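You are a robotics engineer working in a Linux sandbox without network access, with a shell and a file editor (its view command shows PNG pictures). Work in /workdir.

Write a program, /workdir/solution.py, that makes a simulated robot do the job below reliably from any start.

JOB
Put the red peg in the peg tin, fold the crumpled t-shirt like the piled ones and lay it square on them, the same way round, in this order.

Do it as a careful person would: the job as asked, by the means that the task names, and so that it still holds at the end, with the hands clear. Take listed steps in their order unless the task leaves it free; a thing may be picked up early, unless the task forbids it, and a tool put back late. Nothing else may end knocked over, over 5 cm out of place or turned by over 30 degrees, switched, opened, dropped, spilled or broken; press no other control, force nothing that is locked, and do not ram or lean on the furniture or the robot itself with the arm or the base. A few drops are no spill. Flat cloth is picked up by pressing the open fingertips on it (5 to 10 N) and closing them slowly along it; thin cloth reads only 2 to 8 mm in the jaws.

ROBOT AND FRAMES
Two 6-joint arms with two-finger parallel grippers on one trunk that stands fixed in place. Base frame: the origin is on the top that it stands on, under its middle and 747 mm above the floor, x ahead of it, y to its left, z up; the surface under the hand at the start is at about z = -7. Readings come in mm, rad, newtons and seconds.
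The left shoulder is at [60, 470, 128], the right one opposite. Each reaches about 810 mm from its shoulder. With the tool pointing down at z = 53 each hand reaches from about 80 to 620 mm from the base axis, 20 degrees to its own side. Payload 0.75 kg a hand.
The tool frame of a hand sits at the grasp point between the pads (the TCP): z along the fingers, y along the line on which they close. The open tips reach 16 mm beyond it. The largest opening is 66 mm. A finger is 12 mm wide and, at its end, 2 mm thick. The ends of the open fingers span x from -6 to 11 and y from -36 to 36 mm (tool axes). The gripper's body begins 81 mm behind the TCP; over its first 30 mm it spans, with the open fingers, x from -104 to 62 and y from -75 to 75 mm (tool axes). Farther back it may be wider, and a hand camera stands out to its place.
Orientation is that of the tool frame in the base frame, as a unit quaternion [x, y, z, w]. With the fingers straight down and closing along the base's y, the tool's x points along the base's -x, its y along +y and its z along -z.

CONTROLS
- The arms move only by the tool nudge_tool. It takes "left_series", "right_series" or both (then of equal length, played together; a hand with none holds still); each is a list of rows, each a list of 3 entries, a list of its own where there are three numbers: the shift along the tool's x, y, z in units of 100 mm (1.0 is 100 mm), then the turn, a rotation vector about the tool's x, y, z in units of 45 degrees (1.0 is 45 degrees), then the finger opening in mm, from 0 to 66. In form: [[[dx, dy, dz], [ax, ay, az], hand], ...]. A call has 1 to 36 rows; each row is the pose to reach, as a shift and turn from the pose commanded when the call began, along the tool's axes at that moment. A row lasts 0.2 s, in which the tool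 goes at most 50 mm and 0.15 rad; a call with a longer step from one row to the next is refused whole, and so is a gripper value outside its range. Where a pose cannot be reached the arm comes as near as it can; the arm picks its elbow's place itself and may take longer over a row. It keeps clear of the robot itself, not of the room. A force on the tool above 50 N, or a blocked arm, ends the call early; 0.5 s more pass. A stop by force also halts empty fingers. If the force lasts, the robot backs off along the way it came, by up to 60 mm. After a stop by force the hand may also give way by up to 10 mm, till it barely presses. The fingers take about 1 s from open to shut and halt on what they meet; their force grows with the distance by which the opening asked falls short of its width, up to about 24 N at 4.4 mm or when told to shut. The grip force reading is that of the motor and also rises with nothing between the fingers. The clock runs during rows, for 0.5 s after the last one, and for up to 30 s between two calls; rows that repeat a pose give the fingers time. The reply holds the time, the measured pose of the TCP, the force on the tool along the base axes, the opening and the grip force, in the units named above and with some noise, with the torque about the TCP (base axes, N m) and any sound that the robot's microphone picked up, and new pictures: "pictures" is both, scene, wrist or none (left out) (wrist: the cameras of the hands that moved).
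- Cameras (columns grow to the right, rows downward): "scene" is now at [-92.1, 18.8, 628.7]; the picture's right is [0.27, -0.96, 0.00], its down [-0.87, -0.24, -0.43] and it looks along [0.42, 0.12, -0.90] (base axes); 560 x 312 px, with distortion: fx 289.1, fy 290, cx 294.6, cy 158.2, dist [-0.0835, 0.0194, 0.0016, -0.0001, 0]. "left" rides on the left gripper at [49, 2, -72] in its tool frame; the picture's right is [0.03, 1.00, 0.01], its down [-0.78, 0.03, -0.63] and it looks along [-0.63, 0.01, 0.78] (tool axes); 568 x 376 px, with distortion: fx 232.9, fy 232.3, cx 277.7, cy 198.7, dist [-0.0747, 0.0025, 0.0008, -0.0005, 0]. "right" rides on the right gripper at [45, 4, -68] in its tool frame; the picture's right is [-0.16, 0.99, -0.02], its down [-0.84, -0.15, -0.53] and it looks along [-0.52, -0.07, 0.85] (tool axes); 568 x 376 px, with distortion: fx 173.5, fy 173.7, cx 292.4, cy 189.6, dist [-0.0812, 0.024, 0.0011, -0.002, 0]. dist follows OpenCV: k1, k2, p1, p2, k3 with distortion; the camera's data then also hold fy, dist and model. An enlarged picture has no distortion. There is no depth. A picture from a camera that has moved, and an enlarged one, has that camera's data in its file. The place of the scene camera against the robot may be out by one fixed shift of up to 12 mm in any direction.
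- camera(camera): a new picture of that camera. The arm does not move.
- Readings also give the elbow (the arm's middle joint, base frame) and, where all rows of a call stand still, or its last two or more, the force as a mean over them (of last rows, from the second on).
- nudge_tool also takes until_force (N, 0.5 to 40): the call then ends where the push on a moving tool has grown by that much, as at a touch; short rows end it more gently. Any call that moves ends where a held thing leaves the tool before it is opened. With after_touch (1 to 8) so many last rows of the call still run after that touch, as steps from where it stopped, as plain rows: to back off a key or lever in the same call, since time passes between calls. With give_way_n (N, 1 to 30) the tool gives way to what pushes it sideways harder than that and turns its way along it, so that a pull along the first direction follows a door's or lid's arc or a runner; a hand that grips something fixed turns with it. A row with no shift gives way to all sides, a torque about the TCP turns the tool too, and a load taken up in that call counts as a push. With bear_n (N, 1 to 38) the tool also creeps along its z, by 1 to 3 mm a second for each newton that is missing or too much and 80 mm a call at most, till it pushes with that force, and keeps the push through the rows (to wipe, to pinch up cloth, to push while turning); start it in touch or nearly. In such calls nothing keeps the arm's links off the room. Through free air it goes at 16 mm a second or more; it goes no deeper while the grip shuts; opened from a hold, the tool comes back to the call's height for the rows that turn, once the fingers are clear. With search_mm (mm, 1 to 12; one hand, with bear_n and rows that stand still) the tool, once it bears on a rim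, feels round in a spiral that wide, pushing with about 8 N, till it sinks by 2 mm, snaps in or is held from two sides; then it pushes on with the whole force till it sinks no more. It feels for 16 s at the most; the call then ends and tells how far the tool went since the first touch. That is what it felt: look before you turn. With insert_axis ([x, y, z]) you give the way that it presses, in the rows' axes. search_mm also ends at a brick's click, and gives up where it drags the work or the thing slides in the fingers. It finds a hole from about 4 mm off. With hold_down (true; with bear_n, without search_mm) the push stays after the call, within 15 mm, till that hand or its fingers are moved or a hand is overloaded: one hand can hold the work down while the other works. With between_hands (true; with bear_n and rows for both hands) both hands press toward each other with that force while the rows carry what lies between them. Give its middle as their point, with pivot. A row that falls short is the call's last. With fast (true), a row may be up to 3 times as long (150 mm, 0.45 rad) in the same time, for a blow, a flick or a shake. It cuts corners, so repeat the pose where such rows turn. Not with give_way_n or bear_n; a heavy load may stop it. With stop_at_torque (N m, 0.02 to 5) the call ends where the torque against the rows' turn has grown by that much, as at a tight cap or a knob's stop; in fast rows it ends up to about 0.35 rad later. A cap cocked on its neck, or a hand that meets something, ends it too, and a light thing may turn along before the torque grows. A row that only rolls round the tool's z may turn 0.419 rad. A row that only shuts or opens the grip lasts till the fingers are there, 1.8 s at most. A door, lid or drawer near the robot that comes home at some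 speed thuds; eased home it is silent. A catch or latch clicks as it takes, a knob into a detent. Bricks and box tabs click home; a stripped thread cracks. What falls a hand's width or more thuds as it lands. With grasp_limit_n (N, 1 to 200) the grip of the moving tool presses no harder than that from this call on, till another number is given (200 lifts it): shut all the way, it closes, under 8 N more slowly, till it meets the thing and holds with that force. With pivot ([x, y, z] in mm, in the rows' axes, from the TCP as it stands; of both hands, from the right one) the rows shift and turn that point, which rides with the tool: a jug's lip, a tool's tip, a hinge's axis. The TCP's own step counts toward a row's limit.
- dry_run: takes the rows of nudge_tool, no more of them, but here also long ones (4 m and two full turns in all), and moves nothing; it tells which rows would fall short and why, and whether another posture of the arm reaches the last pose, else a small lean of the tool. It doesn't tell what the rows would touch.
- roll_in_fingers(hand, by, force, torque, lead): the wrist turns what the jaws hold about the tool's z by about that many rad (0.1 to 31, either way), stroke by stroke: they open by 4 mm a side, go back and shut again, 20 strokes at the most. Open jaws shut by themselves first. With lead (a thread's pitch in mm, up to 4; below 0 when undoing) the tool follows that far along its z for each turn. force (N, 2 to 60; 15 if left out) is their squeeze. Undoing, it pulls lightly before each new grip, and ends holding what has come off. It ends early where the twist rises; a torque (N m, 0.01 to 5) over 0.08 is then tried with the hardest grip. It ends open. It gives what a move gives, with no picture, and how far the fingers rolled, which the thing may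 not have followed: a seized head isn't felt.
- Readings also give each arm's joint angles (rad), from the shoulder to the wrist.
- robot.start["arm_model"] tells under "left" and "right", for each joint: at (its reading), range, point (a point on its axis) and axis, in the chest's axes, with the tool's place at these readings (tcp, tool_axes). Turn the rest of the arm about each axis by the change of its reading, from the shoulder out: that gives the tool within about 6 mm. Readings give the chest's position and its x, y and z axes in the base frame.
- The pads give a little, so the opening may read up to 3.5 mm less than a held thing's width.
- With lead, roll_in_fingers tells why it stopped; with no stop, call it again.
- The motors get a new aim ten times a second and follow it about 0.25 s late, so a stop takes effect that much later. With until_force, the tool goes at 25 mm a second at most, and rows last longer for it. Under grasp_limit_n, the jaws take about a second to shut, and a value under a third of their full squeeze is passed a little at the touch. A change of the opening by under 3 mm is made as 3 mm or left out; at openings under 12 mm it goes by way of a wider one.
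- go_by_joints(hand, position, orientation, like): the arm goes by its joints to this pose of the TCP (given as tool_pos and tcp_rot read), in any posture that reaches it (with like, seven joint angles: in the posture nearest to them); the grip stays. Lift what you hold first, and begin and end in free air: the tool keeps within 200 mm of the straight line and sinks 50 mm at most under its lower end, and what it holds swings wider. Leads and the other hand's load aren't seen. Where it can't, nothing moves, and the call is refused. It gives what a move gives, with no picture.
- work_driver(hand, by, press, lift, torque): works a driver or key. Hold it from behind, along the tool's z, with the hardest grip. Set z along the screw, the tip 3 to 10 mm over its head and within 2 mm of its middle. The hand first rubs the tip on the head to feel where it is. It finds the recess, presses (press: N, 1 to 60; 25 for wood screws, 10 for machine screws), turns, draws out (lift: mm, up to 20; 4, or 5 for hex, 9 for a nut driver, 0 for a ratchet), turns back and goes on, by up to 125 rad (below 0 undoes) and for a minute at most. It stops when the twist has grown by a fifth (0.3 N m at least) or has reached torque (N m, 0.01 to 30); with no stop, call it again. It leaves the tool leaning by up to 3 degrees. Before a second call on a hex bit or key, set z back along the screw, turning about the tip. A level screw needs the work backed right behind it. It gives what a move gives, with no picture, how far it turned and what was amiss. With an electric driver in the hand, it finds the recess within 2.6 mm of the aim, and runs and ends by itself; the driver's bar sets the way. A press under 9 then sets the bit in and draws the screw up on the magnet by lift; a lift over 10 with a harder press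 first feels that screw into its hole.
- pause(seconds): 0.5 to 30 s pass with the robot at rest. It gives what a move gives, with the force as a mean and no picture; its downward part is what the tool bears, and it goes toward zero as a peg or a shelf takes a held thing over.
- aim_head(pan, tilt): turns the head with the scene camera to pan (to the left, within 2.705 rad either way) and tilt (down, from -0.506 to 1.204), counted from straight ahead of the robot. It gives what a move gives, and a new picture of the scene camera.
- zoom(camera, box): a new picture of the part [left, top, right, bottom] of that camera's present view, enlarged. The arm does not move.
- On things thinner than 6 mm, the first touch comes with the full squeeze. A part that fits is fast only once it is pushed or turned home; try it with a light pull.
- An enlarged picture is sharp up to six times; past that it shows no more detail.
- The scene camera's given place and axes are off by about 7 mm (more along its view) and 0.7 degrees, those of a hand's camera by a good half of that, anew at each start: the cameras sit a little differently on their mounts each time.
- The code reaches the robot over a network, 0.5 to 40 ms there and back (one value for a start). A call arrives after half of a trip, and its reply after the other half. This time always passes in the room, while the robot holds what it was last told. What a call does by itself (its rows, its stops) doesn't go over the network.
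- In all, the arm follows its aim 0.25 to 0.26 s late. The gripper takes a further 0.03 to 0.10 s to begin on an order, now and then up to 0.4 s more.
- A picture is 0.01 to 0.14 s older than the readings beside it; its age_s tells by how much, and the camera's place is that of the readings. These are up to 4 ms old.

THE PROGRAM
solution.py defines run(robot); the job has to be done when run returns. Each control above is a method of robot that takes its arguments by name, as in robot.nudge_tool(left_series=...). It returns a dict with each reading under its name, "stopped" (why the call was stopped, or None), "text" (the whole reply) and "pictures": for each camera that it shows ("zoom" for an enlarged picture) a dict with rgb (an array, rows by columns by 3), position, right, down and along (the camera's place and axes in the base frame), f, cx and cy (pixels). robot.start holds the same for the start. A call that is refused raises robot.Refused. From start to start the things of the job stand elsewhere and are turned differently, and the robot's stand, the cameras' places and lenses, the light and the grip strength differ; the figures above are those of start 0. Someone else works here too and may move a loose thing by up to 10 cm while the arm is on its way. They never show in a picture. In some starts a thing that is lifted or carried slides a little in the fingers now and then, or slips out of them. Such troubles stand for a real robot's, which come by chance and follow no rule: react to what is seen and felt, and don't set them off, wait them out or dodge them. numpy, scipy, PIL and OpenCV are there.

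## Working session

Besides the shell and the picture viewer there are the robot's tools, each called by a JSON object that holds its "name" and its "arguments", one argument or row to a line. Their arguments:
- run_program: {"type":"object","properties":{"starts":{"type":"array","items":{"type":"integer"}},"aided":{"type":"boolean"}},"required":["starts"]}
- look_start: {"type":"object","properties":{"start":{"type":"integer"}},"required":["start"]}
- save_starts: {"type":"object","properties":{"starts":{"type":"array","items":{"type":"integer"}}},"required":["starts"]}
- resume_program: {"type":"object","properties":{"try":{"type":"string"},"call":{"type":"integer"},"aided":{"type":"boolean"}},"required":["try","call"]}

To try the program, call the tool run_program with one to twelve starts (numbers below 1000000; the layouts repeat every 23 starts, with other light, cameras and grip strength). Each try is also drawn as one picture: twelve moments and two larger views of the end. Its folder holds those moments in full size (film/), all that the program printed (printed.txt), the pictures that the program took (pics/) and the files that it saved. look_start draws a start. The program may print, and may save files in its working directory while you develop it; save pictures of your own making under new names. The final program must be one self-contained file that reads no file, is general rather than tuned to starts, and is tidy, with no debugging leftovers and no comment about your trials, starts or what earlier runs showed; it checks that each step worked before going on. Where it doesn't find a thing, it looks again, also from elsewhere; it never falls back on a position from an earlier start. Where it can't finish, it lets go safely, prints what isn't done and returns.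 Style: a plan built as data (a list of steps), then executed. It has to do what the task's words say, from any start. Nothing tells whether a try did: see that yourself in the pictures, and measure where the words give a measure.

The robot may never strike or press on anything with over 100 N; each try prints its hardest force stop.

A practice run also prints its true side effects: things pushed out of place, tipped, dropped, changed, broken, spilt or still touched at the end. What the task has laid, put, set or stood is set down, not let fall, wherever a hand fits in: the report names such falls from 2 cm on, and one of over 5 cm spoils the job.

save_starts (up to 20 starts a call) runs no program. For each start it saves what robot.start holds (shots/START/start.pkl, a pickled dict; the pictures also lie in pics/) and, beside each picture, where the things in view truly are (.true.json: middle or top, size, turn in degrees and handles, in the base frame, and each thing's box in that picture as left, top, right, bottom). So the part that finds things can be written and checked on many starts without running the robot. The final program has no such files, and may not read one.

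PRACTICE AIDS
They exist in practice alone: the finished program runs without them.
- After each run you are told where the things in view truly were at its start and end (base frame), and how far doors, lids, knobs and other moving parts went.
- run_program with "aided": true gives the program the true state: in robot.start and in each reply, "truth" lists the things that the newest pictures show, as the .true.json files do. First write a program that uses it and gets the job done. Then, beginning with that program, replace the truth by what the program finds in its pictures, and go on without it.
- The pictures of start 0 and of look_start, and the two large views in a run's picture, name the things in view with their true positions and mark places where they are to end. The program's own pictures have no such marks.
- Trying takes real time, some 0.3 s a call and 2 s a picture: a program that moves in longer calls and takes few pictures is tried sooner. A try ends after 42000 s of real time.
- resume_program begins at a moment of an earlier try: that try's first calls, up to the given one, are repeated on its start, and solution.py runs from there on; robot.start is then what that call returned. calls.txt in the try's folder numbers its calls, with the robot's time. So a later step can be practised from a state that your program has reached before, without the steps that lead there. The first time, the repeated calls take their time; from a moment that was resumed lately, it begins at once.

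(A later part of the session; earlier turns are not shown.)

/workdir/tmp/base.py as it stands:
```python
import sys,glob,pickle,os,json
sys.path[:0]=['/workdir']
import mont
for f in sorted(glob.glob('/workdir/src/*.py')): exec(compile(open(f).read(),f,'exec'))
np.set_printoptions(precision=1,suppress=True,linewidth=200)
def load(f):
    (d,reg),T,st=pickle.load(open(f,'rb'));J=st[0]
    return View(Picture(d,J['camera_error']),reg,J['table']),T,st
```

{"name": "run_program", "arguments": {
  "starts": [641,642,643,644,645,646,648,649,650,651,652,653]
}}

```text
start 641: the program ran to its end; ended at 312 s after 157 calls; force stops 0; side effects: none; picture: runs/072_start641/film.png
truly, at the start (base frame, mm): red peg middle [101.0, 24.0, 4.0], turned 43.0 degrees; peg tin top [317.0, -199.0, -1.0], turned -94.0 degrees; green t-shirt middle [182.0, 183.0, 21.0], its own corners (two of the hem, then the upper outer ends) [[197.0, 171.0, -4.0], [183.0, 236.0, -4.0], [174.0, 277.0, 0.0], [222.0, 92.0, -4.0]], the middle of its top edge [218.0, 292.0, -3.0], 24% lying open; blue peg middle [338.0, -175.0, 8.0], turned -94.0 degrees; peg tin middle [317.0, -199.0, 13.0], turned -94.0 degrees; folded green t-shirt middle [39.0, -232.0, 26.0], turned -95.0 degrees; folded green t-shirt middle [50.0, -229.0, 5.0], turned -98.0 degrees
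truly, at the end (base frame, mm): red peg middle [313.0, -210.0, 8.0], turned 85.0 degrees; peg tin top [318.0, -199.0, -1.0], turned -94.0 degrees; green t-shirt middle [33.0, -229.0, 48.0], its own corners (two of the hem, then the upper outer ends) [[141.0, -201.0, 38.0], [104.0, -225.0, 42.0], [88.0, -173.0, 38.0], [33.0, -278.0, 48.0]], the middle of its top edge [141.0, -236.0, 40.0], 27% lying open; peg tin middle [318.0, -199.0, 13.0], turned -94.0 degrees; washing basket middle [562.0, 509.0, 29.0], turned -7.0 degrees; blue peg middle [342.0, -175.0, 8.0], turned -89.0 degrees; folded green t-shirt middle [39.0, -232.0, 26.0], turned -95.0 degrees; folded green t-shirt middle [50.0, -229.0, 5.0], turned -98.0 degrees

start 642: the program ran to its end; ended at 290 s after 159 calls; force stops 0; side effects: none; picture: runs/072_start642/film.png
truly, at the start (base frame, mm): red peg middle [114.0, -77.0, 2.0], turned -22.0 degrees; peg tin top [322.0, -197.0, -2.0], turned -95.0 degrees; green t-shirt middle [169.0, 140.0, 20.0], its own corners (two of the hem, then the upper outer ends) [[188.0, 140.0, -4.0], [136.0, 182.0, -4.0], [103.0, 209.0, 0.0], [256.0, 93.0, -5.0]], the middle of its top edge [129.0, 248.0, -4.0], 24% lying open; blue peg middle [342.0, -172.0, 6.0], turned -95.0 degrees; peg tin middle [322.0, -197.0, 12.0], turned -95.0 degrees; folded green t-shirt middle [12.0, -225.0, 26.0], turned -82.0 degrees; folded green t-shirt middle [24.0, -217.0, 5.0], turned -85.0 degrees; washing basket middle [365.0, 543.0, 30.0], turned 35.0 degrees
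truly, at the end (base frame, mm): red peg middle [319.0, -211.0, 6.0], turned 81.0 degrees; peg tin top [328.0, -197.0, -2.0], turned -96.0 degrees; green t-shirt middle [10.0, -226.0, 47.0], its own corners (two of the hem, then the upper outer ends) [[92.0, -149.0, 38.0], [103.0, -218.0, 44.0], [33.0, -188.0, 37.0], [36.0, -238.0, 46.0]], the middle of its top edge [116.0, -227.0, 47.0], 27% lying open; washing basket middle [365.0, 543.0, 30.0], turned 35.0 degrees; peg tin middle [328.0, -197.0, 12.0], turned -96.0 degrees; blue peg middle [348.0, -172.0, 6.0], turned -92.0 degrees; folded green t-shirt middle [12.0, -225.0, 26.0], turned -82.0 degrees; folded green t-shirt middle [24.0, -217.0, 5.0], turned -85.0 degrees

start 643: the program ran to its end; ended at 281 s after 158 calls; force stops 0; side effects: none; picture: runs/072_start643/film.png
truly, at the start (base frame, mm): red peg middle [296.0, 20.0, 6.0], turned 117.0 degrees; peg tin top [325.0, -211.0, 1.0], turned -71.0 degrees; green t-shirt middle [224.0, 184.0, 23.0], its own corners (two of the hem, then the upper outer ends) [[242.0, 179.0, -1.0], [203.0, 234.0, -1.0], [177.0, 267.0, 3.0], [296.0, 118.0, -2.0]], the middle of its top edge [212.0, 299.0, -1.0], 24% lying open; blue peg middle [334.0, -181.0, 10.0], turned -71.0 degrees; peg tin middle [325.0, -211.0, 14.0], turned -71.0 degrees; folded green t-shirt middle [67.0, -216.0, 29.0], turned -84.0 degrees; folded green t-shirt middle [79.0, -209.0, 7.0], turned -86.0 degrees
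truly, at the end (base frame, mm): red peg middle [325.0, -224.0, 10.0], turned 112.0 degrees; peg tin top [325.0, -211.0, 1.0], turned -71.0 degrees; green t-shirt middle [61.0, -219.0, 51.0], its own corners (two of the hem, then the upper outer ends) [[165.0, -184.0, 41.0], [148.0, -209.0, 40.0], [79.0, -174.0, 42.0], [87.0, -227.0, 56.0]], the middle of its top edge [165.0, -211.0, 51.0], 28% lying open; washing basket middle [422.0, 570.0, 31.0], turned 5.0 degrees; peg tin middle [325.0, -211.0, 14.0], turned -71.0 degrees; blue peg middle [333.0, -180.0, 10.0], turned -71.0 degrees; folded green t-shirt middle [67.0, -216.0, 29.0], turned -84.0 degrees; folded green t-shirt middle [79.0, -209.0, 7.0], turned -86.0 degrees

start 644: the program ran to its end; ended at 301 s after 157 calls; force stops 0; side effects: none; picture: runs/072_start644/film.png
truly, at the start (base frame, mm): red peg middle [97.0, -35.0, 1.0], turned 22.0 degrees; peg tin top [259.0, -184.0, -3.0], turned -94.0 degrees; green t-shirt middle [123.0, 217.0, 18.0], its own corners (two of the hem, then the upper outer ends) [[137.0, 205.0, -6.0], [124.0, 270.0, -6.0], [116.0, 312.0, -2.0], [160.0, 126.0, -6.0]], the middle of its top edge [160.0, 326.0, -6.0], 24% lying open; blue peg middle [279.0, -161.0, 5.0], turned -94.0 degrees; peg tin middle [259.0, -184.0, 10.0], turned -94.0 degrees; folded green t-shirt middle [36.0, -235.0, 24.0], turned -93.0 degrees; folded green t-shirt middle [47.0, -231.0, 3.0], turned -95.0 degrees
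truly, at the end (base frame, mm): red peg middle [258.0, -206.0, 5.0], turned 84.0 degrees; peg tin top [260.0, -183.0, -3.0], turned -94.0 degrees; green t-shirt middle [38.0, -239.0, 44.0], its own corners (two of the hem, then the upper outer ends) [[143.0, -209.0, 36.0], [133.0, -269.0, 36.0], [87.0, -205.0, 35.0], [28.0, -281.0, 45.0]], the middle of its top edge [137.0, -225.0, 41.0], 28% lying open; washing basket middle [462.0, 547.0, 30.0], turned 11.0 degrees; peg tin middle [260.0, -183.0, 10.0], turned -94.0 degrees; blue peg middle [281.0, -159.0, 5.0], turned -94.0 degrees; folded green t-shirt middle [37.0, -237.0, 24.0], turned -90.0 degrees; folded green t-shirt middle [49.0, -231.0, 3.0], turned -94.0 degrees

start 645: the program ran to its end; ended at 297 s after 156 calls; force stops 0; side effects: none; picture: runs/072_start645/film.png
truly, at the start (base frame, mm): red peg middle [273.0, 62.0, 6.0], turned -23.0 degrees; peg tin top [337.0, -160.0, 1.0], turned -117.0 degrees; green t-shirt middle [82.0, 176.0, 23.0], its own corners (two of the hem, then the upper outer ends) [[96.0, 164.0, -1.0], [85.0, 230.0, -1.0], [77.0, 271.0, 3.0], [118.0, 84.0, -1.0]], the middle of its top edge [122.0, 284.0, -1.0], 24% lying open; blue peg middle [366.0, -145.0, 9.0], turned -117.0 degrees; peg tin middle [337.0, -160.0, 14.0], turned -117.0 degrees; washing basket middle [464.0, 498.0, 31.0], turned 42.0 degrees; folded green t-shirt middle [8.0, -235.0, 29.0], turned -95.0 degrees; folded green t-shirt middle [18.0, -234.0, 8.0], turned -98.0 degrees
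truly, at the end (base frame, mm): red peg middle [325.0, -162.0, 9.0], turned -119.0 degrees; peg tin top [334.0, -159.0, 1.0], turned -119.0 degrees; green t-shirt middle [1.0, -236.0, 50.0], its own corners (two of the hem, then the upper outer ends) [[114.0, -211.0, 43.0], [76.0, -221.0, 41.0], [41.0, -186.0, 40.0], [1.0, -278.0, 49.0]], the middle of its top edge [111.0, -247.0, 47.0], 28% lying open; washing basket middle [464.0, 498.0, 31.0], turned 42.0 degrees; peg tin middle [334.0, -159.0, 14.0], turned -119.0 degrees; blue peg middle [365.0, -145.0, 9.0], turned -115.0 degrees; folded green t-shirt middle [8.0, -235.0, 29.0], turned -95.0 degrees; folded green t-shirt middle [18.0, -234.0, 8.0], turned -98.0 degrees

start 646: the program ran to its end; ended at 296 s after 157 calls; force stops 0; side effects: none; picture: runs/072_start646/film.png
truly, at the start (base frame, mm): red peg middle [186.0, 58.0, 6.0], turned -177.0 degrees; peg tin top [360.0, -199.0, 2.0], turned -96.0 degrees; green t-shirt middle [171.0, 227.0, 24.0], its own corners (two of the hem, then the upper outer ends) [[190.0, 226.0, -1.0], [140.0, 270.0, -1.0], [108.0, 298.0, 3.0], [256.0, 177.0, -1.0]], the middle of its top edge [136.0, 336.0, -1.0], 24% lying open; blue peg middle [380.0, -175.0, 10.0], turned -96.0 degrees; peg tin middle [360.0, -199.0, 14.0], turned -96.0 degrees; folded green t-shirt middle [103.0, -227.0, 29.0], turned -89.0 degrees; folded green t-shirt middle [113.0, -227.0, 8.0], turned -92.0 degrees; washing basket middle [375.0, 636.0, 34.0], turned 4.0 degrees
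truly, at the end (base frame, mm): red peg middle [355.0, -212.0, 10.0], turned -96.0 degrees; peg tin top [362.0, -199.0, 2.0], turned -98.0 degrees; green t-shirt middle [94.0, -230.0, 53.0], its own corners (two of the hem, then the upper outer ends) [[196.0, -179.0, 45.0], [173.0, -208.0, 44.0], [115.0, -186.0, 40.0], [98.0, -265.0, 54.0]], the middle of its top edge [204.0, -221.0, 47.0], 27% lying open; washing basket middle [375.0, 636.0, 34.0], turned 4.0 degrees; peg tin middle [362.0, -199.0, 14.0], turned -98.0 degrees; folded green t-shirt middle [103.0, -228.0, 29.0], turned -86.0 degrees; blue peg middle [385.0, -176.0, 10.0], turned -95.0 degrees; folded green t-shirt middle [113.0, -225.0, 8.0], turned -88.0 degrees

start 648: the program ran to its end; ended at 299 s after 159 calls; force stops 0; side effects: none; picture: runs/072_start648/film.png
truly, at the start (base frame, mm): red peg middle [286.0, 109.0, 3.0], turned 86.0 degrees; peg tin top [311.0, -159.0, -1.0], turned -94.0 degrees; green t-shirt middle [151.0, 206.0, 20.0], its own corners (two of the hem, then the upper outer ends) [[170.0, 207.0, -4.0], [116.0, 246.0, -4.0], [82.0, 271.0, 0.0], [240.0, 164.0, -4.0]], the middle of its top edge [105.0, 311.0, -4.0], 24% lying open; blue peg middle [332.0, -136.0, 8.0], turned -94.0 degrees; peg tin middle [311.0, -159.0, 13.0], turned -94.0 degrees; washing basket middle [414.0, 529.0, 30.0], turned 35.0 degrees; folded green t-shirt middle [35.0, -241.0, 26.0], turned -91.0 degrees; folded green t-shirt middle [45.0, -239.0, 5.0], turned -93.0 degrees
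truly, at the end (base frame, mm): red peg middle [298.0, -167.0, 7.0], turned 90.0 degrees; peg tin top [311.0, -159.0, -1.0], turned -94.0 degrees; green t-shirt middle [22.0, -247.0, 50.0], its own corners (two of the hem, then the upper outer ends) [[114.0, -208.0, 43.0], [94.0, -230.0, 38.0], [55.0, -203.0, 44.0], [46.0, -290.0, 50.0]], the middle of its top edge [131.0, -251.0, 43.0], 26% lying open; washing basket middle [414.0, 529.0, 30.0], turned 35.0 degrees; peg tin middle [311.0, -159.0, 13.0], turned -94.0 degrees; blue peg middle [332.0, -137.0, 8.0], turned -93.0 degrees; folded green t-shirt middle [35.0, -241.0, 26.0], turned -91.0 degrees; folded green t-shirt middle [45.0, -239.0, 5.0], turned -93.0 degrees

start 649: the program ran to its end; ended at 285 s after 156 calls; force stops 0; side effects: none; picture: runs/072_start649/film.png
truly, at the start (base frame, mm): red peg middle [129.0, -20.0, 0.0], turned 166.0 degrees; peg tin top [283.0, -207.0, -4.0], turned -105.0 degrees; green t-shirt middle [121.0, 207.0, 18.0], its own corners (two of the hem, then the upper outer ends) [[136.0, 195.0, -7.0], [122.0, 260.0, -7.0], [113.0, 301.0, -3.0], [160.0, 116.0, -7.0]], the middle of its top edge [158.0, 316.0, -6.0], 24% lying open; blue peg middle [307.0, -189.0, 4.0], turned -105.0 degrees; peg tin middle [283.0, -207.0, 9.0], turned -105.0 degrees; washing basket middle [364.0, 581.0, 27.0], turned -55.0 degrees; folded green t-shirt middle [39.0, -248.0, 23.0], turned -84.0 degrees; folded green t-shirt middle [50.0, -242.0, 2.0], turned -86.0 degrees
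truly, at the end (base frame, mm): red peg middle [279.0, -204.0, 4.0], turned -104.0 degrees; peg tin top [284.0, -207.0, -4.0], turned -105.0 degrees; green t-shirt middle [41.0, -254.0, 46.0], its own corners (two of the hem, then the upper outer ends) [[129.0, -232.0, 35.0], [137.0, -259.0, 35.0], [67.0, -214.0, 35.0], [59.0, -292.0, 46.0]], the middle of its top edge [148.0, -243.0, 44.0], 28% lying open; washing basket middle [364.0, 581.0, 27.0], turned -55.0 degrees; peg tin middle [284.0, -207.0, 9.0], turned -105.0 degrees; blue peg middle [311.0, -190.0, 4.0], turned -103.0 degrees; folded green t-shirt middle [39.0, -248.0, 23.0], turned -84.0 degrees; folded green t-shirt middle [50.0, -242.0, 2.0], turned -86.0 degrees

start 650: the program ran to its end; ended at 295 s after 156 calls; force stops 0; side effects: none; picture: runs/072_start650/film.png
truly, at the start (base frame, mm): red peg middle [101.0, 33.0, 4.0], turned -149.0 degrees; peg tin top [231.0, -192.0, 1.0], turned -62.0 degrees; green t-shirt middle [137.0, 202.0, 22.0], its own corners (two of the hem, then the upper outer ends) [[155.0, 205.0, -2.0], [99.0, 240.0, -2.0], [63.0, 262.0, 2.0], [229.0, 167.0, -2.0]], the middle of its top edge [84.0, 304.0, -2.0], 24% lying open; blue peg middle [236.0, -159.0, 9.0], turned -62.0 degrees; peg tin middle [231.0, -192.0, 15.0], turned -62.0 degrees; folded green t-shirt middle [-1.0, -191.0, 28.0], turned -85.0 degrees; folded green t-shirt middle [10.0, -185.0, 7.0], turned -87.0 degrees; washing basket middle [375.0, 583.0, 32.0], turned 6.0 degrees
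truly, at the end (base frame, mm): red peg middle [242.0, -217.0, 9.0], turned -64.0 degrees; peg tin top [231.0, -192.0, 1.0], turned -62.0 degrees; green t-shirt middle [-6.0, -192.0, 49.0], its own corners (two of the hem, then the upper outer ends) [[83.0, -157.0, 41.0], [91.0, -203.0, 40.0], [44.0, -134.0, 40.0], [-3.0, -223.0, 50.0]], the middle of its top edge [98.0, -196.0, 47.0], 27% lying open; washing basket middle [375.0, 583.0, 32.0], turned 6.0 degrees; peg tin middle [231.0, -192.0, 15.0], turned -62.0 degrees; blue peg middle [236.0, -159.0, 9.0], turned -62.0 degrees; folded green t-shirt middle [-1.0, -191.0, 28.0], turned -85.0 degrees; folded green t-shirt middle [10.0, -185.0, 7.0], turned -87.0 degrees

start 651: the program ran to its end; ended at 289 s after 155 calls; force stops 0; side effects: none; picture: runs/072_start651/film.png
truly, at the start (base frame, mm): red peg middle [196.0, 18.0, 5.0], turned -34.0 degrees; peg tin top [268.0, -249.0, 1.0], turned -118.0 degrees; green t-shirt middle [102.0, 216.0, 23.0], its own corners (two of the hem, then the upper outer ends) [[120.0, 216.0, -1.0], [69.0, 259.0, -1.0], [37.0, 286.0, 3.0], [188.0, 169.0, -2.0]], the middle of its top edge [63.0, 325.0, -1.0], 24% lying open; blue peg middle [297.0, -235.0, 9.0], turned -118.0 degrees; peg tin middle [268.0, -249.0, 14.0], turned -118.0 degrees; folded green t-shirt middle [19.0, -199.0, 29.0], turned -93.0 degrees; folded green t-shirt middle [29.0, -195.0, 8.0], turned -96.0 degrees
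truly, at the end (base frame, mm): red peg middle [250.0, -248.0, 9.0], turned 63.0 degrees; peg tin top [264.0, -248.0, 1.0], turned -119.0 degrees; green t-shirt middle [12.0, -194.0, 50.0], its own corners (two of the hem, then the upper outer ends) [[117.0, -165.0, 41.0], [102.0, -221.0, 41.0], [52.0, -173.0, 41.0], [18.0, -229.0, 56.0]], the middle of its top edge [117.0, -185.0, 49.0], 30% lying open; peg tin middle [264.0, -248.0, 14.0], turned -119.0 degrees; blue peg middle [295.0, -235.0, 9.0], turned -117.0 degrees; washing basket middle [483.0, 600.0, 35.0], turned -4.0 degrees; folded green t-shirt middle [29.0, -195.0, 8.0], turned -96.0 degrees

start 652: the program ran to its end; ended at 266 s after 149 calls; force stops 0; side effects: none; picture: runs/072_start652/film.png
truly, at the start (base frame, mm): red peg middle [147.0, -29.0, 1.0], turned -46.0 degrees; peg tin top [306.0, -216.0, -3.0], turned -92.0 degrees; green t-shirt middle [196.0, 206.0, 19.0], its own corners (two of the hem, then the upper outer ends) [[213.0, 198.0, -5.0], [183.0, 258.0, -5.0], [164.0, 295.0, -1.0], [257.0, 128.0, -6.0]], the middle of its top edge [203.0, 321.0, -5.0], 24% lying open; blue peg middle [326.0, -192.0, 5.0], turned -92.0 degrees; peg tin middle [306.0, -216.0, 10.0], turned -92.0 degrees; folded green t-shirt middle [67.0, -242.0, 25.0], turned -87.0 degrees; folded green t-shirt middle [80.0, -236.0, 3.0], turned -90.0 degrees; washing basket middle [438.0, 610.0, 31.0], turned 1.0 degrees
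truly, at the end (base frame, mm): red peg middle [301.0, -227.0, 5.0], turned 89.0 degrees; peg tin top [306.0, -216.0, -3.0], turned -92.0 degrees; green t-shirt middle [61.0, -247.0, 46.0], its own corners (two of the hem, then the upper outer ends) [[145.0, -222.0, 40.0], [150.0, -264.0, 36.0], [66.0, -204.0, 36.0], [106.0, -276.0, 45.0]], the middle of its top edge [170.0, -253.0, 40.0], 28% lying open; washing basket middle [438.0, 610.0, 31.0], turned 1.0 degrees; peg tin middle [306.0, -216.0, 10.0], turned -92.0 degrees; blue peg middle [329.0, -192.0, 5.0], turned -87.0 degrees; folded green t-shirt middle [67.0, -242.0, 25.0], turned -87.0 degrees; folded green t-shirt middle [80.0, -236.0, 3.0], turned -90.0 degrees

start 653: the program ran to its end; ended at 1052 s after 555 calls; force stops 0; side effects: none; picture: runs/072_start653/film.png
truly, at the start (base frame, mm): red peg middle [252.0, 42.0, 6.0], turned -20.0 degrees; peg tin top [318.0, -135.0, 3.0], turned -61.0 degrees; green t-shirt middle [198.0, 171.0, 24.0], its own corners (two of the hem, then the upper outer ends) [[216.0, 168.0, 0.0], [170.0, 217.0, 0.0], [141.0, 247.0, 4.0], [279.0, 114.0, -1.0]], the middle of its top edge [171.0, 283.0, 0.0], 24% lying open; blue peg middle [322.0, -102.0, 10.0], turned -61.0 degrees; peg tin middle [318.0, -135.0, 16.0], turned -61.0 degrees; folded green t-shirt middle [57.0, -188.0, 30.0], turned -90.0 degrees; folded green t-shirt middle [67.0, -184.0, 9.0], turned -92.0 degrees
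truly, at the end (base frame, mm): red peg middle [318.0, -156.0, 10.0], turned 123.0 degrees; peg tin top [316.0, -143.0, 3.0], turned -57.0 degrees; green t-shirt middle [37.0, -186.0, 54.0], its own corners (two of the hem, then the upper outer ends) [[116.0, -138.0, 42.0], [97.0, -178.0, 48.0], [66.0, -148.0, 41.0], [91.0, -186.0, 52.0]], the middle of its top edge [156.0, -199.0, 55.0], 31% lying open; washing basket middle [497.0, 622.0, 32.0], turned 2.0 degrees; peg tin middle [316.0, -143.0, 16.0], turned -57.0 degrees; folded green t-shirt middle [57.0, -188.0, 30.0], turned -90.0 degrees; blue peg middle [322.0, -107.0, 10.0], turned -56.0 degrees; folded green t-shirt middle [67.0, -184.0, 9.0], turned -92.0 degrees
fold_in_half: the fingers cannot get at the shirt where it lies
open_hem: the shirt has not opened
open_hem: the shirt has not opened
open_hem: the right hand cannot reach [556. 160.  70.]
take_sleeves: the right hand cannot reach [460. 206.  70.]
open_hem: the shirt has not opened
take_hem: the fingers cannot get at the shirt where it lies
open_hem: no second sleeve shows
take_sleeves: the fingers cannot get at the shirt where it lies
turn_face_up: the shirt has moved
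turn_face_up: the shirt has moved
turn_face_up: no second sleeve shows
```

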